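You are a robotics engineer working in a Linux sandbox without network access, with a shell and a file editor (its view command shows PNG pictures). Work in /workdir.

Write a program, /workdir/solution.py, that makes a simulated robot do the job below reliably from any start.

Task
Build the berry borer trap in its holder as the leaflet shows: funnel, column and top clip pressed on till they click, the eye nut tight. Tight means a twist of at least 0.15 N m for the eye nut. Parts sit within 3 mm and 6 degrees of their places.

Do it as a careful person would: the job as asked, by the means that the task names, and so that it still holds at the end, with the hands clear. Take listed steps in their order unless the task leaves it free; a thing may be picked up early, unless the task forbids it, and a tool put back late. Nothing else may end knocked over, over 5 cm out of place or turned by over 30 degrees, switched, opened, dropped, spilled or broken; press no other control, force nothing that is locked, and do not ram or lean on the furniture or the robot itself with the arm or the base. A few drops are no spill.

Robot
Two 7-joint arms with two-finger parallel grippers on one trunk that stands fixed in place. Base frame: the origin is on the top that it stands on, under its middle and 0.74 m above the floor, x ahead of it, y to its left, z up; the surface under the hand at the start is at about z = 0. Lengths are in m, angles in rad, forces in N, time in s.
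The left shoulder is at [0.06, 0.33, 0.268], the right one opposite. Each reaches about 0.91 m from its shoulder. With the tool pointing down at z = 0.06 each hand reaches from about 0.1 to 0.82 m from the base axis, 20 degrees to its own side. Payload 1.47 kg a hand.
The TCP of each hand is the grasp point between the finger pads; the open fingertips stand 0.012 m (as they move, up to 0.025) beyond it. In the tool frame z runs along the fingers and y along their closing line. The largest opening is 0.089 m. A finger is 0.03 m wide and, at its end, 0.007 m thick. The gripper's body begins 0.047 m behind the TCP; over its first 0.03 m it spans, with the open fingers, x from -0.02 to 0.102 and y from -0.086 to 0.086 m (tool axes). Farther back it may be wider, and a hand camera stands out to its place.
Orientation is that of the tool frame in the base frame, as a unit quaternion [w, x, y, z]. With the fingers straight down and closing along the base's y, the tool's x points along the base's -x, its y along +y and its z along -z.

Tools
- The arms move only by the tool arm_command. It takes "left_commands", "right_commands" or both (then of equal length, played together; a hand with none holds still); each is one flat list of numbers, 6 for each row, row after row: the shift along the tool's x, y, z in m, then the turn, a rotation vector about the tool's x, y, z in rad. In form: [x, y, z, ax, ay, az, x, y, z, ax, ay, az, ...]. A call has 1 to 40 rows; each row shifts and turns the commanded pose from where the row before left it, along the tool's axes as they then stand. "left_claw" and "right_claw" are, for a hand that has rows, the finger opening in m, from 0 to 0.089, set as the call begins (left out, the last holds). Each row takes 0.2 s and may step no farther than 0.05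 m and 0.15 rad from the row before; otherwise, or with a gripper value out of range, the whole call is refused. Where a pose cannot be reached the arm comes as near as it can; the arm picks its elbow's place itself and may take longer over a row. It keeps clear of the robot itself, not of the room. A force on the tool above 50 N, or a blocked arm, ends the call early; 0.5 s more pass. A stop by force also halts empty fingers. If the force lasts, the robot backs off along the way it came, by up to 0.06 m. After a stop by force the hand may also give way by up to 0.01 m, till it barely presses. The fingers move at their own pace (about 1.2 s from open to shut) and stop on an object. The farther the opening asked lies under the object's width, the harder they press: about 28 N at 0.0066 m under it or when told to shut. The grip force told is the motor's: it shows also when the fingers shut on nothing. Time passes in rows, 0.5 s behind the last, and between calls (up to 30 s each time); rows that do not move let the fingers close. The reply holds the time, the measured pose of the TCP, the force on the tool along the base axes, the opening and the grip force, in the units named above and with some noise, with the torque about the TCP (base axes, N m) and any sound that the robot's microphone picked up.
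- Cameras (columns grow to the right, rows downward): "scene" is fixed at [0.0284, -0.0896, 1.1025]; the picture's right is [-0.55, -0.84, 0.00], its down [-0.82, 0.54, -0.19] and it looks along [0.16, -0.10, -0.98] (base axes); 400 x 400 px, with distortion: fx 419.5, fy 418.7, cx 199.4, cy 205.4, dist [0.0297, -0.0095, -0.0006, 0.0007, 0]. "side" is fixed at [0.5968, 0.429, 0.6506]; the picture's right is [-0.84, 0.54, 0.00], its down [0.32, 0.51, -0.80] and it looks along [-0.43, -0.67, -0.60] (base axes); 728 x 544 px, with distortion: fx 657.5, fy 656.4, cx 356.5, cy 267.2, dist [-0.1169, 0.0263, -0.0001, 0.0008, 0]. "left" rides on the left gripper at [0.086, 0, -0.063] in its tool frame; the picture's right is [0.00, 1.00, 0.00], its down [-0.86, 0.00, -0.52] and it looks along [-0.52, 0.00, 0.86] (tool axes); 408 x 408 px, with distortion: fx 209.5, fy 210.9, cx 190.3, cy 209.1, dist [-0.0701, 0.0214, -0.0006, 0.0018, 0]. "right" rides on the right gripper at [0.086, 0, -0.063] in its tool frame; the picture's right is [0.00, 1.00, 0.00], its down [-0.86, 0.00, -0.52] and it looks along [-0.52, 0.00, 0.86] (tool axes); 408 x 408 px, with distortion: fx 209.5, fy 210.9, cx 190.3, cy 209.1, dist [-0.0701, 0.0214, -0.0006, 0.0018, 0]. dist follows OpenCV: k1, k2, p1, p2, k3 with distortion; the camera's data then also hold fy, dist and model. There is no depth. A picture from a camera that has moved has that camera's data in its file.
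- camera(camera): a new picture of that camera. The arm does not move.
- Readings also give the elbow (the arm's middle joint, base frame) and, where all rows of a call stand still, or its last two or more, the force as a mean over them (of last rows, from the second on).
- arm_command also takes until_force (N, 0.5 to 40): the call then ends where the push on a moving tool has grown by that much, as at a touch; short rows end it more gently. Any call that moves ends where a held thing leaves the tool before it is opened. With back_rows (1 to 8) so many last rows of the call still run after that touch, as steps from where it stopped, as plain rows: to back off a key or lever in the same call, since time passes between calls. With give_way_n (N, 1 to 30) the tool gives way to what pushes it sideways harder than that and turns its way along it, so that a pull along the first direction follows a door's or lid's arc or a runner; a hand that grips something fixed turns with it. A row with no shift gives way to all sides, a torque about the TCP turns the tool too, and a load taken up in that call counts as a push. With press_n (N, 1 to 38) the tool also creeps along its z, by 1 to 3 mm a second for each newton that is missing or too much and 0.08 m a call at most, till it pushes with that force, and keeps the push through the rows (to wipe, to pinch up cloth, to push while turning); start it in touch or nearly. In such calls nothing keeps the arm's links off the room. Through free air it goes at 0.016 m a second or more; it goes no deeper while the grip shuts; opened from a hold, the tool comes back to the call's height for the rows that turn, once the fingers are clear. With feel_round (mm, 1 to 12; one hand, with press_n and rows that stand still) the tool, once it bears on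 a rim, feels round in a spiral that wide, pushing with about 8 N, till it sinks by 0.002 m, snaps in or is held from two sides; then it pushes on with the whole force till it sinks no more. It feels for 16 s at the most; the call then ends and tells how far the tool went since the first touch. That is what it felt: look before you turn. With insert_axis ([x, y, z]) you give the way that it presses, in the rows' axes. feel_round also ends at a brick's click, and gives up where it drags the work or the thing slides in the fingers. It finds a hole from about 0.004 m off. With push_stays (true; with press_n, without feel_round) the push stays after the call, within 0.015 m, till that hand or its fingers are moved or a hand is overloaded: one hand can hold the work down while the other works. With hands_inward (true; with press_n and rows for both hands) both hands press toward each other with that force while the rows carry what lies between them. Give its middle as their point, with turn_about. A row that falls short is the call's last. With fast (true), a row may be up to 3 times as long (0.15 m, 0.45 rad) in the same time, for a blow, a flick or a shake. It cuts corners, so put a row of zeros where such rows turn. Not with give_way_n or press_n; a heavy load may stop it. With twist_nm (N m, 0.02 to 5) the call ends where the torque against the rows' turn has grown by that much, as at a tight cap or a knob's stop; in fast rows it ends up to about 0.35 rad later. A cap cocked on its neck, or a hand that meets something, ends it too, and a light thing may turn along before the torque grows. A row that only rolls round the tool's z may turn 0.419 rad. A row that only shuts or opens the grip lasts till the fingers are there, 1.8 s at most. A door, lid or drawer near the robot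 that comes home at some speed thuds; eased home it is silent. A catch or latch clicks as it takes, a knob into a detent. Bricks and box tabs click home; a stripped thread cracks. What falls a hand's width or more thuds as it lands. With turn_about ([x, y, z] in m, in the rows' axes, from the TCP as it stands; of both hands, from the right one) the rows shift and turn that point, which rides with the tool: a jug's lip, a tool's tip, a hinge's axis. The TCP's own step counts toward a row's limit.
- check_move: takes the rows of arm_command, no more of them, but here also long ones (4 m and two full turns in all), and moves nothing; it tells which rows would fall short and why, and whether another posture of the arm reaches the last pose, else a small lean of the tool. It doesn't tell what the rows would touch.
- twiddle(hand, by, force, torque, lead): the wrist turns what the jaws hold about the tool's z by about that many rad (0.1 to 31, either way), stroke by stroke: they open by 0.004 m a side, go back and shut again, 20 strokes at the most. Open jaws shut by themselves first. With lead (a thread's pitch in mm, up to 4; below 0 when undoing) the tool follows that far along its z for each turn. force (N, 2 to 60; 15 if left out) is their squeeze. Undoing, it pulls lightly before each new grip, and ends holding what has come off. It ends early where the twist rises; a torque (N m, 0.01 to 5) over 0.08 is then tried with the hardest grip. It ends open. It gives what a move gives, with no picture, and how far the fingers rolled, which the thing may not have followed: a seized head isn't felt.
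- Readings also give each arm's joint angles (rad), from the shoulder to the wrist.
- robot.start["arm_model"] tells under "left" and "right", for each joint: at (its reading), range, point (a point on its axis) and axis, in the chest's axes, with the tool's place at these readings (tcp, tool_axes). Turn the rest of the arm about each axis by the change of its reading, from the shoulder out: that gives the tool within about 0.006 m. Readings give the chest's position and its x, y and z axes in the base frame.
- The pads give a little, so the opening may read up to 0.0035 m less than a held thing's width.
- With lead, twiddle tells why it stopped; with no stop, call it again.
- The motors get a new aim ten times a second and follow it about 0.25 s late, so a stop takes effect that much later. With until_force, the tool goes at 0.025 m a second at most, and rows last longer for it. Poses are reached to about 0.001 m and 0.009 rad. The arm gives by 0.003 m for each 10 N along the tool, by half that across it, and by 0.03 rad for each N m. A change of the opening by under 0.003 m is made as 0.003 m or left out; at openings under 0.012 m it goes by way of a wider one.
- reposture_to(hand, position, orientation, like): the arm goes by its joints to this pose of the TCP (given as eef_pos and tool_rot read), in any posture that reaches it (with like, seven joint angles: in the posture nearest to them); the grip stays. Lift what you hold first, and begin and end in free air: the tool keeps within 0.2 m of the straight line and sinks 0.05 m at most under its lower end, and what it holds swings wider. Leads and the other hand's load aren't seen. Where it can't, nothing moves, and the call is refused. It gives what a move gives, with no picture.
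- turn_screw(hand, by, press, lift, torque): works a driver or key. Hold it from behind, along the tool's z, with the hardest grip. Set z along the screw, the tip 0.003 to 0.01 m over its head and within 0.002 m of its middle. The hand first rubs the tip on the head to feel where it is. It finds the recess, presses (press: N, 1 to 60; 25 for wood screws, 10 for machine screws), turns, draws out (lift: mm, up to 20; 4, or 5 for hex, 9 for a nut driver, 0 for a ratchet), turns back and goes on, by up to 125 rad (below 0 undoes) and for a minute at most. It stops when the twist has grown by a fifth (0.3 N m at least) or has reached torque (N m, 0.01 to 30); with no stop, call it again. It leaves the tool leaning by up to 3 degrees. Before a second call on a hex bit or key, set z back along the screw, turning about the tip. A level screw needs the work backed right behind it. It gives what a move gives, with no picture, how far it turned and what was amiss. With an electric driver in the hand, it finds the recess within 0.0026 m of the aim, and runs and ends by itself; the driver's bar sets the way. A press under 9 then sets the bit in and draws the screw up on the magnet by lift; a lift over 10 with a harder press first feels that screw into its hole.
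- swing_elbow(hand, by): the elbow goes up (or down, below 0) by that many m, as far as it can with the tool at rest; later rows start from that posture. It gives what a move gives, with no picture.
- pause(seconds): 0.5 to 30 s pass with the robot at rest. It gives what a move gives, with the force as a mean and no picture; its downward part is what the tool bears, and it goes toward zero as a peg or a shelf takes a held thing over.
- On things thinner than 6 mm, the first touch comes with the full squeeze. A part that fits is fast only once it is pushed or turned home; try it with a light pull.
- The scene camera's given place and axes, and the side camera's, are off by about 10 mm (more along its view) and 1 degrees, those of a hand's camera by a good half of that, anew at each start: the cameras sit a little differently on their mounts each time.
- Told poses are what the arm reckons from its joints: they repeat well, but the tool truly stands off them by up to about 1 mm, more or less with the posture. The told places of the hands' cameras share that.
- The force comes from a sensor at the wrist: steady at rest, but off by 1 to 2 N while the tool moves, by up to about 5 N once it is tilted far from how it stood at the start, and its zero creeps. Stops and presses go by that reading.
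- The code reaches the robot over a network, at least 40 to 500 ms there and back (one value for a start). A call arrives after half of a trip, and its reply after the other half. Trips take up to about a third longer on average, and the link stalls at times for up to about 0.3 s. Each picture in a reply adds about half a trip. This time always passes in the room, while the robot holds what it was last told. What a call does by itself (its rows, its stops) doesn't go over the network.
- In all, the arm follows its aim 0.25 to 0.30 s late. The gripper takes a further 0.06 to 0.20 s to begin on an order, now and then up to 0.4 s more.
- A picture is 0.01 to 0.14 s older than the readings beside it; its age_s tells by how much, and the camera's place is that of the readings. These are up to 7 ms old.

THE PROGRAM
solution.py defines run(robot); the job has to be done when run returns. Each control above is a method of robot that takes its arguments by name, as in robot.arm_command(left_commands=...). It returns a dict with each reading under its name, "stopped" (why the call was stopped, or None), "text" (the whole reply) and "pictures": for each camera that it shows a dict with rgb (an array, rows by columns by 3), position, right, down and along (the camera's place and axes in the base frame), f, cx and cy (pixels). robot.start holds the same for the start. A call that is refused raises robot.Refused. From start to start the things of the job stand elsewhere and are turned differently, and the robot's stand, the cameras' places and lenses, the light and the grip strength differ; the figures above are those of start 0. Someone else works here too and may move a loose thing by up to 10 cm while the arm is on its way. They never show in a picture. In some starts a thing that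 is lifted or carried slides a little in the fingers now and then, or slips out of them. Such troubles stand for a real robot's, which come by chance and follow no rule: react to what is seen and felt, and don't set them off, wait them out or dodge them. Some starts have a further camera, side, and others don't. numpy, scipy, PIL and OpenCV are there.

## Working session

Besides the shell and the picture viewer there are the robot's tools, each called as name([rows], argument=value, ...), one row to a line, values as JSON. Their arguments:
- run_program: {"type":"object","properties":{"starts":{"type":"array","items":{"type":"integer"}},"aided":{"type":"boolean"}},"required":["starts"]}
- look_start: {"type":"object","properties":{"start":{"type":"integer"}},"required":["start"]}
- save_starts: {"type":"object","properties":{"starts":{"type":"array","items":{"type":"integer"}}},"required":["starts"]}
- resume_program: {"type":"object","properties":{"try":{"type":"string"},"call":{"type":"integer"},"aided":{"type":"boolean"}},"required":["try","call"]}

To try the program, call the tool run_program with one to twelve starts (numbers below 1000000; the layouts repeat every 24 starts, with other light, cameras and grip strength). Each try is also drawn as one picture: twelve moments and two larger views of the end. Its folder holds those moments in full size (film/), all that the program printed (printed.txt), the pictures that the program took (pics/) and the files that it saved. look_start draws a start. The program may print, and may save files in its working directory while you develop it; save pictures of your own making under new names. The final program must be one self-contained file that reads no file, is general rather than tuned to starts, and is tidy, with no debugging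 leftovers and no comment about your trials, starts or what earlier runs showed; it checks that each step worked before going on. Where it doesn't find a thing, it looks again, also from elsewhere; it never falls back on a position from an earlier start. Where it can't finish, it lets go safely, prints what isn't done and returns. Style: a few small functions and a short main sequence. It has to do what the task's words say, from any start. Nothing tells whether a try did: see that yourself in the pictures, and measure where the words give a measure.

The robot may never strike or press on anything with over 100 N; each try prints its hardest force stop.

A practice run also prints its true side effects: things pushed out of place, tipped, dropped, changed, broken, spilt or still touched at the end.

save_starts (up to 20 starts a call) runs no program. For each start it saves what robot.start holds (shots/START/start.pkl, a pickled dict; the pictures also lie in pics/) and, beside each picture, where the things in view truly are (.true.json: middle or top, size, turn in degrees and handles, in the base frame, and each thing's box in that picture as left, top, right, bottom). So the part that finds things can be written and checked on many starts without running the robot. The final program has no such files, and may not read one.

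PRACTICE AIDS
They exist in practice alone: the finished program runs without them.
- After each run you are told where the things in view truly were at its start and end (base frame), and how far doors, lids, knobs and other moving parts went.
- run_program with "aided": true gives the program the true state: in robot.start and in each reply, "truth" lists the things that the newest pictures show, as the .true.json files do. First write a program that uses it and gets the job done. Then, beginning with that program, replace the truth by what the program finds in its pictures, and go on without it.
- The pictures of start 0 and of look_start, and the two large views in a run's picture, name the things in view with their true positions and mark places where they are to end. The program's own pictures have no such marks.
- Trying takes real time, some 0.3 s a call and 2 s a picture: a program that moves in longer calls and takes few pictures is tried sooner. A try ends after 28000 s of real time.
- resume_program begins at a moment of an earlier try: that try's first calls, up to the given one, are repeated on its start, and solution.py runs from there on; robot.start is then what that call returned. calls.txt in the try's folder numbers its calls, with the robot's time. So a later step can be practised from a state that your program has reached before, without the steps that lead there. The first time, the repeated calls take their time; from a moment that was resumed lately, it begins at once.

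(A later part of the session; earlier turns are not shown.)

```bash
cd /workdir && wc -l src/*.py solution.py && cat build.sh && cat src/e_arms.py
```

```text
    90 src/a_poses.py
   123 src/b_shapes.py
   198 src/c_things.py
   358 src/d_sight.py
   349 src/e_arms.py
   204 src/f_cell.py
   517 src/g_job.py
  1839 solution.py
  3678 total
#!/bin/bash
# usage: build.sh [final | "python lines" [extra files]]
cd /workdir; cat src/[a-y]_*.py > solution.py
if [ "$1" != final ]; then cat dev/harness.py >> solution.py; for f in "${@:2}"; do cat $f >> solution.py; done; echo "$1" >> solution.py; fi
python3 -c "import solution" && wc -l solution.py; rm -rf __pycache__


# ---------------------------------------------------------------- arms

CAMERA = pose((0.086, 0, -0.063), unit(np.array([[0, 1, 0], [-0.856, 0, -0.517], [-0.517, 0, 0.856]])).T)
NO_BALLS = np.zeros((0, 4))
SHY = 0.025  # m more that the links keep from the other arm on the way, lest the robot take a detour of its own


class Chain:
    """Kinematics of one arm, for many postures at once."""

    def __init__(self, start, hand):
        model = start["arm_model"][hand]
        chest = pose(start["chest position"], np.array(start["chest axes"]).T)
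        self.at, (self.low, self.high) = np.array(model["at"]), np.array(model["range"]).T
        self.low[1::2] = -1.35, 0.35, 0.15  # shoulder, elbow and wrist keep off their singular postures
        self.points = apply(chest, np.array(model["point"]))
        self.axes = unit(np.array(model["axis"]) @ chest[:3, :3].T)
        self.tool = chest @ pose(model["tcp"], Rotation.from_matrix(np.array(model["tool_axes"]).T).as_matrix())
        x, y, _ = self.points[0]
        self.base = np.array([(x, y, z, 0.066) for z in (0, 0.05, 0.1, 0.15, 0.2)] + [(x - 0.075, y, 0.03, 0.035)])

    def forward(self, q):
        """Tool poses, joint points and joint axes of the postures q."""
        R, t = np.tile(np.eye(3), (len(q), 1, 1)), np.zeros((len(q), 3))
        points, axes = np.empty((2, len(q), 7, 3))
        for i, angle in enumerate((q - self.at).T):
            points[:, i], axes[:, i] = R @ self.points[i] + t, R @ self.axes[i]
            R = R @ Rotation.from_rotvec(angle[:, None] * self.axes[i]).as_matrix()
            t = points[:, i] - R @ self.points[i]
        T = np.tile(np.eye(4), (len(q), 1, 1))
        T[:, :3, :3], T[:, :3, 3] = R, t
        return T @ self.tool, points, axes

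    def spare(self, q):
        """How far each posture is from the nearest joint limit."""
        return np.minimum(q - self.low, self.high - q).min(-1)

    def solve(self, goals, q, rounds=10, swivel=None):
        """Postures near q that reach the goals, and whether they do; swivel draws the third joint to a value."""
        for i in range(rounds):
            T, points, axes = self.forward(q)
            error = np.c_[goals[:, :3, 3] - T[:, :3, 3], 0.3 * turn_of(goals @ T.transpose(0, 2, 1))][..., None]
            J = np.concatenate([np.cross(axes, T[:, None, :3, 3] - points), 0.3 * axes], 2).transpose(0, 2, 1)
            wish = np.zeros((len(q), 7, 1))
            if swivel is not None and i < rounds - 6:
                wish[:, 2, 0] = swivel - q[:, 2]
            Jt = J.transpose(0, 2, 1)
            step = (wish + Jt @ np.linalg.solve(J @ Jt + 2e-4 * np.eye(6), error - J @ wish))[..., 0]
            q = q + step * np.minimum(1, 0.5 / (np.abs(step).max(1, keepdims=True) + 1e-9))
            if swivel is not None:
                q[:, 4::2] = (q[:, 4::2] + PI * (q[:, 5:6] > 0)) % (2 * PI) - PI
                q[:, 5] = np.abs(q[:, 5])
        return q, (np.linalg.norm(error[..., 0], axis=1) < MM) & (self.spare(q) > 0.07)

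    def postures(self, goals):
        """Postures that reach the goals, with several swivels of the elbow, and their goals' indices."""
        index, swivel = np.repeat(np.arange(len(goals)), 3), np.tile([0, -0.6, 0.6], len(goals))
        wrist, sense = goals[index, :3, 3] - 0.25 * goals[index, :3, 2] - self.points[0], np.sign(self.axes[0, 2])
        q = np.tile([0, -0.2, 0, 1.8, 0, 1.4, 0], (len(index), 1))
        q[:, 0], q[:, 2] = (np.arctan2(wrist[:, 1], wrist[:, 0]) - 0.9 * swivel) * sense, swivel * sense
        roll = self.forward(q)[0][:, :3, :3].transpose(0, 2, 1) @ goals[index, :3, :3]
        q[:, 6] = np.arctan2(roll[:, 1, 0] - roll[:, 0, 1], roll[:, 0, 0] + roll[:, 1, 1]) * sense
        q, good = self.solve(goals[index], q, 22, swivel * sense)
        return index[good], q[good]

    def links(self, q):
        """The tool poses, and balls that cover the shoulder and upper arm, the forearm, and the wrist."""
        T, p, a = self.forward(q)
        upper = [(p[:, 1] + s * a[:, 1], 0.068) for s in (-0.035, 0.035)]
        upper += [(p[:, 1] + s * (p[:, 3] - p[:, 1]), 0.085) for s in (0.35, 0.7)]
        fore = [(p[:, 3] + s * (p[:, 5] - p[:, 3]), r) for s, r in ((0, 0.1), (0.25, 0.1), (0.5, 0.085), (0.75, 0.08))]
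        wrist = [(p[:, 5], 0.075)] + [(p[:, 6] - s * T[:, :3, 2], 0.055) for s in (0.1, 0.04)]
        return T, *(np.stack([np.c_[c, np.full(len(q), r)] for c, r in part], 1) for part in (upper, fore, wrist))


class Arm:
    """One arm with its gripper and its camera."""

    def __init__(self, cell, hand):
        self.cell, self.hand, self.chain, self.camera = cell, hand, Chain(cell.state, hand), Camera()
        self.aim = self.tool  # the commanded pose, from which rows count
        self.load = self.hold = None  # the held thing, and its pose in the tool frame
        self.failures = []  # tool poses that it did not get to

    def reading(self, name):
        return np.array(self.cell.state[f"{self.hand}_{name}"])

    @property
    def other(self):
        return next(arm for arm in self.cell.arms if arm is not self)

    @property
    def tool(self):
        return pose(self.reading("eef_pos"), Rotation.from_quat(np.roll(self.reading("tool_rot"), -1)).as_matrix())

    @property
    def posture(self):
        return self.reading("joint angles")

    @property
    def width(self):
        return float(self.reading("width"))

    def tool_balls(self):
        balls = hand_balls(self.width)
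        return np.vstack([balls, carried(self.hold, self.load.kind.shape.balls)]) if self.load else balls

    def body(self, q=None, tool_balls=None):
        """Balls that cover the arm, its hand and its load: as it stands, or in given postures."""
        T, *links = self.chain.links(self.posture[None] if q is None else q)
        balls = np.concatenate([*links, carried(T, self.tool_balls() if tool_balls is None else tool_balls)], 1)
        return balls[0] if q is None else balls

    def others_balls(self, beside):
        """The part of the other arm that cannot make way, and further balls."""
        chain = self.other.chain
        return np.vstack([chain.base, [*chain.points[1], 0.11]] + ([] if beside is None else [beside]))

    def room(self, q, tool_balls, things, beside=None):
        """For each posture, the least distance to some things, to the robot itself and to further balls."""
        T, upper, fore, wrist = self.chain.links(q)
        hand = np.concatenate([wrist, carried(T, tool_balls)], 1)
        moving = np.concatenate([upper[:, 2:], fore, hand], 1)
        return np.min([room_among(moving, things), room_between(moving, self.others_balls(beside)),
                       room_between(hand, self.chain.base), room_between(hand, upper),
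                       room_between(hand[:, 3:], fore[:, :3]) + 0.03], 0)

    def elbow_room(self, q):
        """For each posture, the least distance between the links of either arm and the other arm."""
        return np.minimum(room_between(self.body(q, NO_BALLS), self.other.body()),
                          room_between(self.body(q), self.other.body(tool_balls=NO_BALLS)))

    def reach(self, ways, tool_balls, things, costs=0.0, beside=None, count=60):
        """For the cheapest of some ways, the best posture to begin each, and the cost: infinite where there is none.

        A way is a row of tool poses, short straight moves apart.
        """
        balls = np.broadcast_to(tool_balls, (len(ways), *tool_balls.shape[-2:]))
        best, totals, costs = np.zeros((len(ways), 7)), np.full(len(ways), np.inf), np.broadcast_to(costs, len(ways))
        tried, others = np.argsort(costs, kind="stable")[:np.isfinite(costs).sum()], self.others_balls(beside)
        for k in (1, 0)[-ways.shape[1]:]:
            hands = carried(ways[tried[:25 * count], k], balls[tried[:25 * count]])
            tried = tried[:25 * count][(room_among(hands, things, MM) > 0) & (room_between(hands, others) > 0)]
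        tried = tried[:count]
        if len(tried):
            index, q = self.chain.postures(ways[tried, 0])
            index, further, room, spare, apart = tried[index], q, np.inf, 0.3, 0.05
            for poses in np.moveaxis(ways[index], 1, 0) if len(q) else ():
                before, (further, good) = further, self.chain.solve(poses, further, 8)
                good &= np.abs(further - before).max(1) < 1
                room = np.minimum(room, np.where(good, self.room(further, balls[index], things, beside), -1))
                spare = np.minimum(spare, self.chain.spare(further))
                apart = np.minimum(apart, room_between(self.body(further, NO_BALLS), others))
            cost = (0.4 * np.abs(q[:, 2]) + 0.1 * np.abs(q[:, 4]) + 0.03 * np.abs(q - self.posture).sum(1)
                    + 3 * (0.3 - spare) + 25 * (0.05 - apart) + np.where(room > 0, 0.004 / (room + 0.003), np.inf))
            order = np.argsort(-cost)
            best[index[order]], totals[index[order]] = q[order], cost[order]
        return best, totals + costs + self.doubts(ways)

    def doubts(self, ways):
        """A cost for each way that is like one that has failed; a smaller one if only the tool's roll differs."""
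        costs = np.zeros(len(ways))
        for failed in self.failures:
            distance, angle = gap(ways, failed)
            costs += (((distance < 0.02) & (lean_of(ways, failed[:3, 2]) < 0.3)) * np.where(angle < 0.3, 2, 0.5)).max(1)
        return costs

    def steer(self, goal, control, **arguments):
        """Call a control that takes the tool toward a pose; tells why the move was stopped, if it was."""
        stopped = self.cell.call(control, **arguments)["stopped"]
        self.aim = between(goal, self.tool, 0.3 if gap(goal, self.tool)[0] < 1.2 * MM and not stopped else 1)
        if self.load:
            self.load.pose = self.tool @ self.hold
        for arm in self.cell.arms:
            if arm.load and arm.width < MM:
                self.cell.lose(arm.load)
        return stopped

    def glide(self, goal, step=0.025, turn=0.1, **options):
        """Move straight toward a pose, in rows of a given size; tells why the move was stopped, if it was."""
        distance, angle = gap(self.aim, goal)
        count = max(1, int(np.ceil(max(distance / step, angle / turn))))
        way = [between(self.aim, goal, i / count) for i in range(min(count, 40) + 1)]
        rows = [inv(a) @ b for a, b in zip(way, way[1:])]
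        commands = {f"{self.hand}_commands": [round(float(v), 7) for row in rows for v in (*row[:3, 3], *turn_of(row))]}
        stopped = self.steer(way[-1], "arm_command", **commands, **options)
        if count > 40 and not stopped and gap(way[-1], self.tool)[0] < 5 * MM:
            return self.glide(goal, step, turn, **options)
        return stopped

    def move(self, goal):
        """Move straight to a pose through free air."""
        for _ in range(2):
            stopped = self.glide(goal)
            if stopped and "left the tool" not in stopped:  # which is also said of a thing that was only pressed on
                break
            if gap(goal, self.tool)[0] < 4 * MM:
                return
        self.failures.append(goal)
        raise Trouble(f"the {self.hand} hand did not get there ({stopped or 'out of reach'})")

    def touch(self, goal, force, step=1.5 * MM):
        """Move slowly toward a pose, till something pushes back; tells whether it did."""
        return bool(self.glide(goal, step, until_force=force))

    def roll(self, goal, step, **options):
        """Roll about the tool's z, in steps of an angle, to a pose; tells whether the twist stopped it."""
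        change = inv(self.aim) @ goal
        angle = np.sign(step) * ((np.sign(step) * turn_of(change)[2] + 1) % (2 * PI) - 1)
        count = max(1, int(np.ceil(angle / step)))
        shifts = [spin(Z, -angle * k / count)[:3, :3] @ change[:3, 3] / count for k in range(count)]
        commands = {f"{self.hand}_commands": np.ravel([(*way, 0, 0, angle / count) for way in shifts]).tolist()}
        return "torque" in (self.steer(goal, "arm_command", **commands, **options) or "")

    def open(self, width):
        if abs(width - self.width) > 1.5 * MM:
            self.glide(self.aim, **{f"{self.hand}_claw": float(np.clip(width, 0, WIDEST))})

    def back_off(self, part):
        """If the hand is close to something, or to where a part was, draw it straight up or back along the fingers."""
        poses = np.array([self.tool, shift(z=0.06) @ self.tool, self.tool @ shift(z=-0.05)])
        things = self.cell.obstacles(part) + ([] if self.cell.carrier(part) else [part])
        room = room_among(carried(poses, self.tool_balls()), things, 0.02)
        if room.argmax():
            self.glide(poses[room.argmax()], 5 * MM, until_force=10)

    def leg_is_free(self, a, b, ends, rooms_at, berth):
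        """Whether the joints may run straight from a to b; less room will do near the ends (x, y, z, rooms)."""
        q = np.linspace(a, b, int(np.abs(a - b).max() / 0.04) + 3)
        path = self.chain.forward(q)[0][:, :3, 3]
        astray = cdist(path, np.linspace(path[0], path[-1], 20)).min(1).max()
        if astray > 0.17 or path[:, 2].min() < min(path[0, 2], path[-1, 2]) - 0.04:
            return False
        need = np.minimum((0.15 * cdist(path, ends[:, :3])[..., None] + ends[:, 3:] - 2 * MM).min(1), berth)
        return (rooms_at(q) > need).all()

    def waypoints(self, ends, count):
        """Postures to travel by: the ends drawn back, up, inward and aside, and others scattered between them."""
        random, tools = self.cell.random, self.chain.forward(ends)[0]
        inward = np.array([0.35, self.chain.points[0, 1] / 2, 0])
        moved = [pose(rise * Z + pull * (inward - T[:3, 3] * [1, 1, 0])) @ T @ shift(z=-back) for T in tools
                 for back, rise, pull in ((0, 0.05, 0), (0, 0.14, 0), (0.07, 0, 0), (0.12, 0.1, 0), (0, 0.2, 0.4))]
        some = np.maximum(random.integers(-len(ends), len(ends), count // 4), 0)
        moved += [pose(random.normal(0.04 * Z, 0.05)) @ T for T in tools[some]]
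        q, good = self.chain.solve(np.array(moved), np.vstack([np.repeat(ends, 5, 0), ends[some]]))
        a, b = random.choice(q[:5], count), random.choice(q[5:5 * len(ends)], count)
        share, spread = random.uniform((-0.3, 0.1), (1.3, 0.55), (count, 2)).T[..., None]
        scattered = a + np.clip(share, 0, 1) * (b - a) + spread * random.normal(size=(count, 7))
        return np.vstack([q[good], scattered[self.chain.spare(scattered) > 0.07]])

    def run_joints(self, q):
        T = self.chain.forward(q[None])[0][0]
        quaternion = np.roll(Rotation.from_matrix(T[:3, :3]).as_quat(), 1)
        return self.steer(T, "reposture_to", hand=self.hand, position=T[:3, 3].tolist(),
                          orientation=quaternion.tolist(), like=q.tolist())

    def go_by_joints(self, q):
        """Go to a posture, and back if something is in the way; tells whether the robot agreed to go."""
        start, stopped = self.posture, None
        try:
            stopped = self.run_joints(q)
            if not stopped:
                return True
            self.failures.append(self.tool)
            self.run_joints(start)
        except self.cell.robot.Refused:
            if not stopped:
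                return False
        raise Trouble(f"the {self.hand} arm was stopped on its way ({stopped})")

    def travel(self, goals, costs, count, berth):
        """Take a short free way over so many waypoints to a cheap one of some postures; tells which, or None."""
        balls, things, beside = self.tool_balls(), self.cell.obstacles(self.load), self.other.body()

        def rooms_at(q):
            return np.c_[self.room(q, balls, things, beside), self.elbow_room(q) - SHY]

        nodes = np.vstack([self.posture, goals])
        ends = np.c_[self.chain.forward(nodes)[0][:, :3, 3], rooms_at(nodes)]
        costs = np.where(ends[1:, 3] > 0, 4 * costs, np.inf)
        ends, waypoints = ends[np.r_[True, ends[1:, 3] > 0]], self.waypoints(nodes, count)
        nodes = np.vstack([nodes, waypoints[rooms_at(waypoints)[:, 0] > 0.01]])
        lengths, here, free, refused = cdist(*[nodes * [1.5, 1.5, 1, 1, 0.6, 0.6, 0.3]] * 2) + 0.5, 0, set(), set()
        for _ in range(3 * count):
            distances, before = dijkstra(lengths, indices=here, return_predecessors=True)
            totals = distances[1:len(goals) + 1] + costs
            way = [totals.argmin() + 1]
            if way == [here] or np.isinf(totals.min()):
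                break
            while way[0] != here:
                way.insert(0, before[way[0]])
            leg = next((leg for leg in zip(way, way[1:]) if leg not in free), None)
            if leg and self.leg_is_free(*nodes[list(leg)], ends, rooms_at, berth):
                free.add(leg)
                continue
            if not leg and self.go_by_joints(nodes[way[1]]):
                here = way[1]
                continue
            if not leg:
                leg = here, way[1]
                if way[1] in refused:
                    lengths[:, way[1]] = np.inf
                    self.failures.append(self.chain.forward(nodes[way[1:2]])[0][0])
                refused.add(way[1])
            lengths[leg] = lengths[leg[::-1]] = np.inf
            lengths[:, list(leg)] += 0.15  # so that a hard goal is given up for an easier one
        return here - 1 if 0 < here <= len(goals) else None

    def make_room(self, q, way, margin):
        """Have the other arm retire if it is within a margin of a way that begins in a posture."""
        wanted = self.body(self.chain.solve(way, np.tile(q, (len(way), 1)))[0]).reshape(-1, 4)
        if room_between(wanted, self.other.body()) < margin and not self.other.retire(wanted):
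            self.retire()
            self.other.retire(wanted)

    def go_to_any(self, ways, costs=0.0, beside=None, tool_balls=None):
        """Go to the beginning of the most convenient of some ways; tells which, or None.

        The other arm makes room, unless the ways are to lead past given balls.
        """
        tool_balls, things = self.tool_balls() if tool_balls is None else tool_balls, self.cell.obstacles(self.load)
        for count, margin, berth in ((50, 0.045, 0.025), (400, 0.3, 0.01)):
            q, totals = self.reach(ways, tool_balls, things, costs, beside, count)
            if beside is None and np.isfinite(totals.min()):
                self.make_room(q[totals.argmin()], ways[totals.argmin()], margin)
                possible = np.where(np.isfinite(totals), costs, np.inf)
                q, totals = self.reach(ways, tool_balls, things, possible, self.other.body(), count)
            best = np.argsort(totals)[:np.isfinite(totals).sum()]
            best = best[~np.tril(cdist(q[best, :6], q[best, :6]) < 0.3, -1).any(1)][:12]
            reached = self.travel(q[best], totals[best], count // 2 + 20, berth) if len(best) else None
            if reached is not None:
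                return best[reached]
        return None

    def retire(self, wanted=NO_BALLS):
        """Go up and aside, out of the other arm's way and of the room that it wants; tells whether it did."""
        choices = np.array(list(itertools.product(range(-15, 106, 20), (0.3, 0.2), (0.35, 0.5), range(4))))
        side, base = np.sign(self.chain.points[0, 1]), self.chain.points[0] * [1, 1, 0]
        goals = np.array([pose(base, side * swing * DEG * Z) @ shift(out, 0, high) @ DOWN @ spin(Z, roll * PI / 2)
                          for swing, out, high, roll in choices])
        costs = np.abs(choices[:, :3] - (55, 0.3, 0.35)) @ (0.01, 2, 2)
        return self.go_to_any(goals[:, None], costs, np.vstack([self.other.body(), wanted])) is not None

    def look(self):
        robot = [self.chain.base, self.body(tool_balls=hand_balls(self.width)[:-2]),
                 self.other.chain.base, self.other.body(tool_balls=hand_balls(self.other.width))]
        return View(self.cell.call("camera", camera=self.hand)["pictures"][self.hand], self.camera, np.vstack(robot))
```

```bash
cd /workdir && cat src/g_job.py
```

```text
# ---------------------------------------------------------------- the leaflet's steps

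@dataclass(eq=False)
class Step:
    """A part's seat. Lengths are in mm."""
    kind: Kind
    on: Kind  # the part that bears it
    place: np.ndarray  # its pose in that part's frame
    entry: float  # how far above its seat it first meets the trap
    low: float  # how far above its seat it may stop and yet be let go
    drop: float = 0.0  # how far above its seat the fingers can go no farther
    wide: float = 0.0  # how far outward it keeps till it enters
    press: tuple = ()  # for a part that clicks: the height and the opening at which the fingertips press on it

    def seats(self, trap, height=0.0, aside=(0, 0)):
        """All poses in which the part sits alike, or is alike so far off its seat."""
        bearer = next(thing for thing in trap if thing.kind is self.on)
        alike = spins(12 if self.kind is NUT else self.kind.symmetry)
        return bearer.pose @ self.place @ pose(np.r_[aside, height] * MM) @ alike

    def seat(self, trap, part, height=0.0, aside=(0, 0)):
        seats = self.seats(trap, height, aside)
        return seats[gap(seats, part.pose)[1].argmin()]

    def offset(self, trap, part):
        """How far a part is from its seat: sideways and upward."""
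        x, y, z = (inv(self.seats(trap)[0]) @ part.pose)[:3, 3] / MM
        return np.hypot(x, y), z

    def bears(self, trap, part, height=2.5):
        """Whether a part stands upright on its seat, or no higher than so far above it."""
        aside, above = self.offset(trap, part)
        return aside < 2.5 and -2.5 < above < height and lean_of(part.pose) < 6 * DEG


STEPS = [Step(JAR, HOLDER, shift(z=8 * MM), entry=25, low=18),
         Step(STRAINER, JAR, shift(z=4 * MM), entry=58, low=30),
         Step(FUNNEL, JAR, shift(z=52 * MM), entry=10, low=6, press=(68.2, 0)),
         Step(COLUMN, FUNNEL, shift(z=50 * MM), entry=18.2, low=10, press=(85, 10)),
         *[Step(VANE, COLUMN, turn @ shift(x=36.8 * MM), entry=73, low=20, wide=2.5) for turn in spins(4)],
         Step(VIAL, COLUMN, shift(z=48 * MM), entry=37, low=28, drop=14),
         Step(CLIP, COLUMN, shift(z=75 * MM), entry=10, low=6, press=(33, 10)),
         Step(ROOF, CLIP, shift(z=18 * MM), entry=39, low=8),
         Step(NUT, CLIP, shift(z=49 * MM), entry=8, low=5)]

BACK, LIFT, HOVER = 0.07, 0.08, 0.04  # m: before a grip, after it, and over a seat
PITCH = 1 * MM  # of the stud's thread
TIGHT = 0.22  # N m, safely over the 0.15 asked for
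PECKS = (0, 0), (0, 0.9), (0, -0.9), (-1, 0), (1, 0), (-0.9, 1.5), (-0.9, -1.5)  # mm beside a seat


# ---------------------------------------------------------------- choosing grips

def tilt_cost(tools):
    return 0.5 * lean_of(tools, -Z) ** 2


def open_hands(grips):
    return hand_balls(grips["width"] + AJAR)


def variants(kind, grips):
    """The grips, once for each turn in which the part looks alike."""
    grips = np.repeat(grips, kind.symmetry)
    grips["tool"] = np.tile(spins(kind.symmetry), (len(grips) // kind.symmetry, 1, 1)) @ grips["tool"]
    return grips


def way_out(cell, part):
    """The shifts that get a part off the bench: straight up, or first aside from under what overhangs it."""
    points, things = np.insert(apply(part.pose, part.kind.shape.edges[0]), 3, 0, axis=1), cell.obstacles(part)[1:]
    for far in (0, 0.03, 0.06):
        slides = far * spins(12 if far else 1)[:, :3, 0]
        paths = np.vstack([np.linspace(0, slides, 8), np.linspace(slides, slides + LIFT * Z, 9)])
        room = room_among(points + np.insert(paths, 3, 0, axis=2)[:, :, None], things, 0.01)
        free = room.min(0) > min(room[0, 0], 0) - 2 * MM
        if free.any():
            slide = slides[(free + room.mean(0)).argmax()]
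            return [pose(slide + rise * Z) for rise in ((MM, LIFT) if far else (LIFT,))]
    return [shift(z=LIFT)]


def grasping_ways(part, grips):
    goals = part.pose @ grips["tool"]
    return np.stack([goals @ shift(z=-BACK), goals], 1)


def picking_ways(cell, part, grips):
    """For each grip, the way in and out; from a rough one the hand does not rise, but draws back along its fingers."""
    ways = grasping_ways(part, grips)
    outs = np.array(way_out(cell, part)) @ ways[:, 1:]
    outs[grips["rough"], -1] = shift(z=-LIFT) @ outs[grips["rough"], -1] @ shift(z=-BACK)
    return np.concatenate([ways, outs], 1)


def setting_ways(cell, step, tools):
    """For tool poses in the part's frame and each seat, the way down to it and off, and the cost of the tool's tilt."""
    goals = (step.seats(cell.trap, step.drop) @ tools[:, None]).reshape(-1, 4, 4)
    above = shift(z=(step.entry - step.drop) * MM + HOVER) @ goals
    return np.stack([above, goals, goals @ shift(z=-0.05)], 1), tilt_cost(goals)


def setting_costs(cell, arm, step, part, hints, count):
    """For each of a part's grips, the cost of setting it with an arm; those with low hints are tried first."""
    grips = part.kind.grips
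    ways, costs = setting_ways(cell, step, grips["tool"])
    seats = len(ways) // len(grips)
    totals = arm.reach(ways, np.repeat(working_hand(grips["width"]), seats, 0), cell.obstacles(part),
                       costs + np.repeat(grips["cost"] + hints, seats), count=count)[1]
    return totals.reshape(-1, seats).min(1) - hints


def takers(kind, costs, givers):
    """The grips that set a part best, and their costs for each giving hand: infinite where the hands would meet."""
    best = np.argsort(costs)[:96 // kind.symmetry]
    grips = kind.grips[best]
    grips["cost"] = costs[best]
    grips = variants(kind, grips)
    hands = carried(grips["tool"], open_hands(grips))
    room = np.array([room_between(hands, giver) for giver in givers])
    return grips, grips["cost"] + np.where(room > MM, 0.004 / np.maximum(room, MM), np.inf)


def plan_pick(cell, step, part):
    """The cost of picking a part, the arm, and grips by which it can be set, if need be by way of the other hand."""
    kind, plans = part.kind, []
    grips = variants(kind, kind.grips)
    ways = picking_ways(cell, part, grips)
    hints = np.minimum(tilt_cost(ways[:, 1]).reshape(-1, kind.symmetry).min(1), 2)
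    for count, handed in ((80, False), (400, True)):
        setting = {arm: setting_costs(cell, arm, step, part, hints, count) if step else kind.grips["cost"]
                   for arm in cell.arms}
        for arm in cell.arms:
            onward = setting[arm]
            if handed:
                givers = carried(kind.grips["tool"], open_hands(kind.grips))
                onward = np.minimum(onward, 2 + kind.grips["cost"] + takers(kind, setting[arm.other], givers)[1].min(1))
            grips["cost"] = tilt_cost(ways[:, 1]) + np.repeat(onward, kind.symmetry)
            totals = arm.reach(ways, open_hands(grips), cell.obstacles(part), grips["cost"], count=count)[1]
            plans.append((totals.min(), arm, grips[totals < totals.min() + 1]))
        plans.sort(key=FIRST)
        if plans[0][0] < 4:
            break
    return plans[0]


def rough_grips(part):
    """Grips from above across any side of a part, good enough to get it out of a corner."""
    shape, grips = part.kind.shape, []
    points, centre = apply(part.pose, shape.edges[0]), apply(part.pose, shape.filling.mean(0))
    choices = spins(24), np.arange(-3, 4) * 0.3, (0, -0.35, 0.35), (0, -1, 1, -2, 2)
    for turn, tilt, lean, aside in itertools.product(*choices):
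        tip = pose(centre) @ turn @ spin(X, lean) @ spin(Y, tilt) @ DOWN @ shift(x=aside * (3 * MM + shape.radius / 6))
        tip = tip @ shift(z=min((tip[2, 3] - 15 * MM * abs(tip[2, 0]) - 0.5 * MM) / -tip[2, 2], 8 * MM))
        x, y, z = apply(inv(tip), points).T
        held, beyond = (y[(np.abs(x) < 15 * MM + more) & (z < more)] for more in (-0.5 * MM, 2 * MM))
        if len(held) and np.ptp(beyond) < min(np.ptp(held) + 6 * MM, WIDEST - AJAR):
            tool = tip @ shift(0, (held.max() + held.min()) / 2, -tip_depth(np.ptp(held)))
            grips.append((inv(part.pose) @ tool, np.ptp(held), tilt_cost(tool) + abs(lean) + 0.3 * abs(aside), True))
    return np.array(grips, GRIP)


def plan_rough_pick(cell, part):
    grips, plans = rough_grips(part), []
    ways = picking_ways(cell, part, grips)
    for arm in cell.arms:
        totals = arm.reach(ways, open_hands(grips), cell.obstacles(part), grips["cost"], count=200)[1]
        plans.append((totals.min(initial=np.inf), arm, grips[np.isfinite(totals)]))
    return min(plans, key=FIRST)


def choose_grips(cell, step, part):
    """The arm and the grips to pick a part by; rough ones where there are no others, or the best have failed."""
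    cost, arm, grips = plan_pick(cell, step, part)
    if arm.doubts(grasping_ways(part, grips)).min(initial=np.inf) >= 1:
        rough_cost, *rough = plan_rough_pick(cell, part)
        if rough_cost + 4.5 < cost:
            return rough
    if not len(grips):
        cell.lose(part, "offers no grip")
    return arm, grips


def meeting_places(cell, giver, grips):
    """Ways for the giver's hand where the other can take its load by one of some grips, and their costs."""
    taker, part = giver.other, giver.load
    poses = np.tile(np.eye(4), (6000, 1, 1))
    poses[:, :3, :3] = Rotation.from_quat(cell.random.normal(size=(len(poses), 4))).as_matrix()
    places = poses[:, :3, 3] = cell.random.uniform((0.22, -0.3, 0.14), (0.5, 0.3, 0.26), (len(poses), 3))
    grips = cell.random.choice(grips, len(poses))
    giving, taking = poses @ inv(giver.hold), poses @ grips["tool"]
    costs = grips["cost"] + 20 * np.maximum(0.18 - np.linalg.norm((places - cell.trap[0].middle)[:, :2], axis=1), 0)
    for arm, tools in ((giver, giving), (taker, taking)):
        costs += 2 - 2 * (tools[:, :3, 2] * unit(places - arm.chain.points[1] - 0.15 * Z)).sum(1)
    giving, taking = np.stack([giving, giving @ shift(z=-0.05)], 1), np.stack([taking @ shift(z=-BACK), taking], 1)
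    takers_q, costs = taker.reach(taking, open_hands(grips), cell.obstacles(part), costs, count=150)
    givers_q, costs = giver.reach(giving, giver.tool_balls(), cell.obstacles(part), costs, count=150)
    good = np.isfinite(costs)
    links = giver.body(givers_q[good], NO_BALLS), taker.body(takers_q[good], NO_BALLS)
    costs[good] += np.where(room_between(*links) > 0.02, 0, np.inf)
    return giving, costs


# ---------------------------------------------------------------- handling parts

def grasp(arm, part, grip):
    """Go in along the fingers and shut them on a part."""
    goal = part.pose @ grip["tool"]
    arm.move(goal @ shift(z=-0.8 * BACK))
    arm.touch(goal, 6, 5 * MM)
    if gap(goal, arm.tool)[0] < 3 * MM:
        arm.open(0)
        width = arm.width
        if width > MM and (grip["rough"] or -4 * MM < width - grip["width"] < 2.5 * MM):
            arm.load, arm.hold = part, inv(grip["tool"])
            return
        arm.open(max(width, grip["width"]) + AJAR)
    arm.failures.append(goal)
    arm.glide(goal @ shift(z=-BACK))
    raise Trouble(f"the {arm.hand} hand got no hold of the {part.name}")


def release(arm):
    arm.load = None
    arm.open(arm.width + AJAR)
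    arm.move(arm.aim @ shift(z=-0.05))


def bring_a_hand(cell, ways, width, costs=0.0):
    """Bring one of the hands, opened so far, to the beginning of one of some ways; returns the arm and the way."""
    for arm in sorted(cell.arms, key=lambda arm: gap(arm.tool, ways[0, 0])[0] + lean_of(arm.tool, -Z)):
        best = arm.go_to_any(ways, costs, tool_balls=hand_balls(width))
        if best is not None:
            arm.open(width)
            return arm, ways[best]
    raise Trouble("no hand can get at the part")


def pick(cell, step, part):
    """Look at a part from close by, and lift it."""
    for _ in range(4):
        arm, grips = choose_grips(cell, step, part)
        ways = picking_ways(cell, part, grips)
        arm.open(grips["width"].min() + AJAR)
        best = arm.go_to_any(ways, grips["cost"], tool_balls=open_hands(grips))
        if best is None:
            arm.failures += list(ways[:, 0])
            continue
        arm.open(grips[best]["width"] + AJAR)
        if not cell.see_again(part, [arm.look()]):
            cell.lose(part)
        alike = variants(part.kind, grips[[best]])
        ways = picking_ways(cell, part, alike)
        best = gap(ways[:, 0], arm.tool)[1].argmin()
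        room = room_among(carried(ways[best, 1], open_hands(alike[best])), cell.obstacles(part))
        if is_near(ways[best, 0], arm.tool) and room > -MM:
            grasp(arm, part, alike[best])
            for out in ways[best, 2:]:
                arm.glide(out)
            if not alike[best]["rough"]:
                return arm
            put_down(cell, arm)
            cell.lose(part, "was moved into the open")
    raise Trouble(f"the {part.name} could not be picked")


def hand_over(cell, step, giver):
    """Pass a part to the other hand, in a grip by which it can be set."""
    taker, part = giver.other, giver.load

    def givers_hand():
        return carried(inv(giver.hold), hand_balls(giver.width + AJAR))

    setting = setting_costs(cell, taker, step, part, 0, 400)
    for _ in range(4):
        grips, (costs,) = takers(part.kind, setting, [givers_hand()])
        grips["cost"] = costs
        grips = grips[costs < costs.min() + 0.5]
        if not len(grips) or giver.go_to_any(*meeting_places(cell, giver, grips)) is None:
            continue
        links = giver.body(tool_balls=NO_BALLS)
        best = taker.go_to_any(grasping_ways(part, grips), grips["cost"], links, open_hands(grips))
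        if best is None:
            giver.failures.append(giver.tool)
            continue
        taker.open(grips[best]["width"] + AJAR)
        if not cell.see_load(giver, [taker.look(), giver.look()]):
            break
        room = room_between(carried(grips[best]["tool"], open_hands(grips[best])), givers_hand())
        if is_near(grasping_ways(part, grips)[best, 0], taker.tool) and room > -MM:
            grasp(taker, part, grips[best])
            return release(giver)
    put_down(cell, giver)
    raise Trouble(f"the {part.name} could not be passed to the other hand")


def put_down(cell, arm):
    """Lay a held part on a free place of the bench, between the robot and the leaflet."""
    part, kind = arm.load, arm.load.kind
    leaflet = next(thing for thing in cell.things if thing.kind is LEAFLET)
    corners = [each.chain.base[0, :3] for each in cell.arms] + [apply(leaflet.pose, x * X) for x in (-0.3, 0.3)]
    spots = cell.random.dirichlet([0.7] * 4, 400) @ corners * [1, 1, 0]
    balls = np.c_[spots + 0.06 * Z, np.full(len(spots), kind.shape.radius)][:, None]
    room = np.minimum(room_among(balls, cell.obstacles(part)[1:], 0.07),
                      room_between(balls, np.vstack([each.chain.base for each in cell.arms])) - 0.08)
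    far = np.abs(np.linalg.norm(spots - cell.trap[0].middle, axis=1) - 0.22)
    spots = spots[np.argsort(far - 10 * room)[:5]]
    places, costs = zip(*[(pose(spot) @ turn @ rest @ like, 0.3 * min(i, 1)) for spot in spots for turn in spins(8)
                          for i, rest in enumerate(kind.rests) for like in spins(kind.symmetry)])
    anyhow = [pose(spot + kind.shape.radius * Z) @ turn @ DOWN @ arm.hold for spot in spots for turn in spins(8)]
    goals = np.array([*places, *anyhow]) @ inv(arm.hold)
    ways = np.stack([shift(z=HOVER + kind.shape.radius) @ goals, goals, goals @ shift(z=-0.05)], 1)
    costs = tilt_cost(goals) + [*costs, *[4] * len(anyhow)]
    best = arm.go_to_any(ways, costs, tool_balls=hand_balls(arm.width + AJAR))
    if best is None:
        raise Trouble(f"there is no way to put the {part.name} down")
    arm.touch(shift(z=-0.06) @ goals[best], 3, 2.5 * MM)
    release(arm)
    part.pose = goals[best] @ arm.hold


def clear_holder(cell, parts):
    """Move aside the parts that the growing trap would make hard to get at."""
    later = copy.copy(cell)
    later.trap = cell.trap[:1]
    for done, (step, part) in enumerate(zip(STEPS, parts)):
        later.things = [thing for thing in cell.things if thing not in parts[:done]] + later.trap[1:]
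        if np.linalg.norm(part.middle - cell.trap[0].middle) < 0.17 and done > 2 and part.kind is not VANE:
            if plan_pick(later, step, part)[0] > max(plan_pick(cell, None, part)[0] + 4.5, 6):
                persist(cell, part, lambda: put_down(cell, cell.carrier(part) or pick(cell, None, part)))
        later.trap.append(Thing(step.kind, step.seats(later.trap)[0]))


# ---------------------------------------------------------------- setting parts

def watch(cell, arm, step, shunned):
    """A picture from the other hand of where a part enters its seat."""
    seat = step.seats(cell.trap)[0]
    body = arm.body(tool_balls=hand_balls(arm.width + AJAR))
    down = min(0.0, seat[2, 3] - arm.load.pose[2, 3]) * Z
    beside = np.vstack([body + [*way, 4 * MM] for way in (0 * down, down / 2, down, down - 0.05 * arm.tool[:3, 2])])
    arm.other.open(WIDEST)
    return cell.look_at(apply(seat, (step.entry + 10) * MM * Z), 0.19, 0.4, [shunned], [arm.other], beside)


def tool_over(cell, arm, step, height, aside=(0, 0)):
    """The tool pose that puts the load so many mm off its seat."""
    return step.seat(cell.trap, arm.load, height, aside) @ inv(arm.hold)


def present(cell, step, part):
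    """Bring a held part over its seat and measure it there from several sides; returns the arm that holds it."""
    for _ in range(4):
        arm = cell.carrier(part)
        ways, costs = setting_ways(cell, step, inv(arm.hold)[None])
        hand = working_hand(arm.width)
        if arm.go_to_any(ways, np.where(costs + arm.doubts(ways) < 3, costs, np.inf), tool_balls=hand) is None:
            hand_over(cell, step, arm)
            continue
        views = watch(cell, arm, step, np.cross(Z, arm.tool[:3, 1])) + [arm.look()]
        if not cell.see_load(arm, views):
            views += watch(cell, arm, step, views[0].eye - part.middle)
            if not cell.see_load(arm, views):
                put_down(cell, arm)
                raise Trouble(f"the {part.name} does not show in the hand")
        room = room_among(carried(tool_over(cell, arm, step, step.low - 3), hand), cell.obstacles(part))
        if is_near(tool_over(cell, arm, step, step.entry + HOVER / MM), arm.tool) and room > 0:
            close = step.entry + 10, (step.wide, 0)
            arm.touch(tool_over(cell, arm, step, *close), 4, 5 * MM)
            views = [arm.other.look()]
            views += watch(cell, arm, step, views[0].eye - part.middle) + [arm.look()]
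            if cell.see_load(arm, views) and gap(step.seat(cell.trap, part, *close), part.pose)[0] < 4 * MM:
                return arm
            arm.touch(shift(z=HOVER) @ arm.aim, 6, 5 * MM)
    raise Trouble(f"the {part.name} could not be brought over its seat")


def lower(cell, arm, step):
    """Lower a held part into its seat; where it catches, try a little to the sides."""
    part, height = arm.load, step.entry
    for aside in PECKS:
        arm.touch(tool_over(cell, arm, step, height + 3, aside), 5)
        free = arm.reading("force")[2]
        arm.touch(tool_over(cell, arm, step, step.drop - 3, aside), 3)
        height = step.offset(cell.trap, part)[1]
        if height < step.low:
            return
        arm.touch(tool_over(cell, arm, step, height + 3, aside), 8)
        if step.kind is NUT and arm.reading("force")[2] < free - 1.4:  # it is on the thread: the trap hangs on it
            arm.glide(tool_over(cell, arm, step, height, aside))
            return
    arm.failures.append(tool_over(cell, arm, step, step.drop))
    arm.touch(tool_over(cell, arm, step, step.entry + 25), 8, 5 * MM)
    raise Trouble(f"the {part.name} catches {height:.0f} mm above its seat")


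def press_home(cell, step, part):
    """Press on a part with the fingertips till it clicks."""
    height, width = np.array(step.press) * MM
    goals = part.pose @ spins(4) @ shift(z=height) @ DOWN @ shift(z=-tip_depth(width))
    arm, way = bring_a_hand(cell, np.stack([shift(z=z) @ goals for z in (0.025, 3 * MM)], 1), width)
    arm.touch(shift(z=-0.01) @ way[1], 4)
    for force in (18, 28, 38):
        if not cell.heard("snap"):
            cell.call("arm_command", **{f"{arm.hand}_commands": [0.0] * 6 * 10}, press_n=force)
    arm.move(shift(z=0.025) @ way[0])


def screw(cell, part):
    """Turn the nut down the stud by half turns till it is tight."""
    askew = np.repeat([0, 0.33, -0.33], 2)  # where the wrist's range asks for it; the fingers turn the loose nut straight
    turns = [spin(Z, k * PI + angle) for k, angle in enumerate(askew)]
    goals = part.pose @ turns @ shift(z=17 * MM) @ DOWN @ shift(z=-tip_depth(6 * MM))
    rolls = [goals @ spin(Z, angle) for angle in np.linspace(0, PI + 0.3, 5)]
    arm, way = bring_a_hand(cell, np.stack([shift(z=HOVER) @ goals, *rolls], 1), 0.04, 3 * np.abs(askew))
    arm.touch(way[1], 4, 5 * MM)
    tight, strokes = False, 0
    while not tight and strokes < 14:
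        start = way[1] @ shift(z=min(strokes, 8) * PITCH / 2)
        arm.roll(start, -0.4)
        arm.open(0)
        tight = (arm.roll(start @ shift(z=PITCH / 2) @ spin(Z, PI), 0.1, twist_nm=TIGHT)
                 and arm.roll(arm.aim @ spin(Z, 0.3), 0.02, twist_nm=TIGHT))
        arm.open(0.04)
        strokes += 1
    arm.move(shift(z=0.05) @ arm.aim)
    if not tight:
        raise Trouble("the eye nut does not get tight")


def is_seated(cell, step, part, views):
    """Fit a part that was let go at its seat to the pictures; tells whether it sits there."""
    seat = part.pose = step.seat(cell.trap, part)
    fit(views, cell.trap, cell.trap_slacks(), cell.things)
    upright = pose(part.middle, seat[:3, :3]) @ spin(X, PI / 2)
    rating = search(part, views, cell.things, upright, 16 * MM, 0, (3 * MM, 1), trust=1.2)
    return rating > PLAUSIBLE and step.bears(cell.trap, part)


def check_seat(cell, step, part):
    """Make sure that a part sits in its place, looking from more sides while it does not seem to."""
    views, middle = [arm.look() for arm in cell.arms], part.middle
    for looks in range(3):
        if looks:
            views += cell.look_at(middle, 0.19, 0.5, [views[-1].eye - middle])
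        if is_seated(cell, step, part, views):
            return
    cell.lose(part)


def set_part(cell, step, part):
    if not cell.carrier(part) and not step.bears(cell.trap, part, step.low if step.press or step.kind is NUT else 2.5):
        pick(cell, step, part)
    if cell.carrier(part):
        arm = present(cell, step, part)
        lower(cell, arm, step)
        release(arm)
    if step.press and not cell.heard("snap"):
        press_home(cell, step, part)
    if step.kind is NUT:
        screw(cell, part)
    if not (step.press and cell.heard("snap")):
        check_seat(cell, step, part)
        if step.press:
            raise Trouble(f"the {part.name} did not click")
    part.pose = step.seat(cell.trap, part)
    cell.trap.append(part)


def persist(cell, part, work, seats=()):
    """Do some work with a part; after each trouble, draw the hands back, find the part if it is lost, and try again."""
    for _ in range(14):
        try:
            if part not in cell.things:
                slots = [slot for slot in cell.slots if all(gap(slot, thing.pose)[0] > 8 * MM for thing in cell.things)]
                cell.seek(part, [*seats] + (slots if part.kind is VANE else []))
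            return work()
        except Trouble as trouble:
            print(trouble)
            for arm in cell.arms:
                arm.back_off(part)
    raise Trouble(f"the {part.name} could not be handled")


def mount(cell, step, part):
    cell.sounds.clear()
    for arm in cell.arms:
        arm.failures.clear()
    persist(cell, part, lambda: set_part(cell, step, part), step.seats(cell.trap)[:1])


def stand_clear(cell):
    """Lay down whatever is still held, and take the hands away from the work."""
    for arm in cell.arms:
        try:
            if arm.load:
                put_down(cell, arm)
            arm.retire()
        except Trouble as trouble:
            print(trouble)


def run(robot):
    cell = Cell(robot)
    try:
        found = cell.survey([FUNNEL, ROOF, JAR, COLUMN, CLIP, STRAINER, VIAL, NUT])
        parts = sorted(found, key=lambda part: [step.kind for step in STEPS].index(part.kind))
        clear_holder(cell, parts)
        for step, part in zip(STEPS, parts):
            mount(cell, step, part)
    except (Trouble, robot.Refused) as trouble:
        left = [step.kind.name for step in STEPS[len(cell.trap[1:]):]]
        print(f"Stopped: {trouble}. Not done: {', '.join(left)}.")
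    if cell.trap:
        stand_clear(cell)
```

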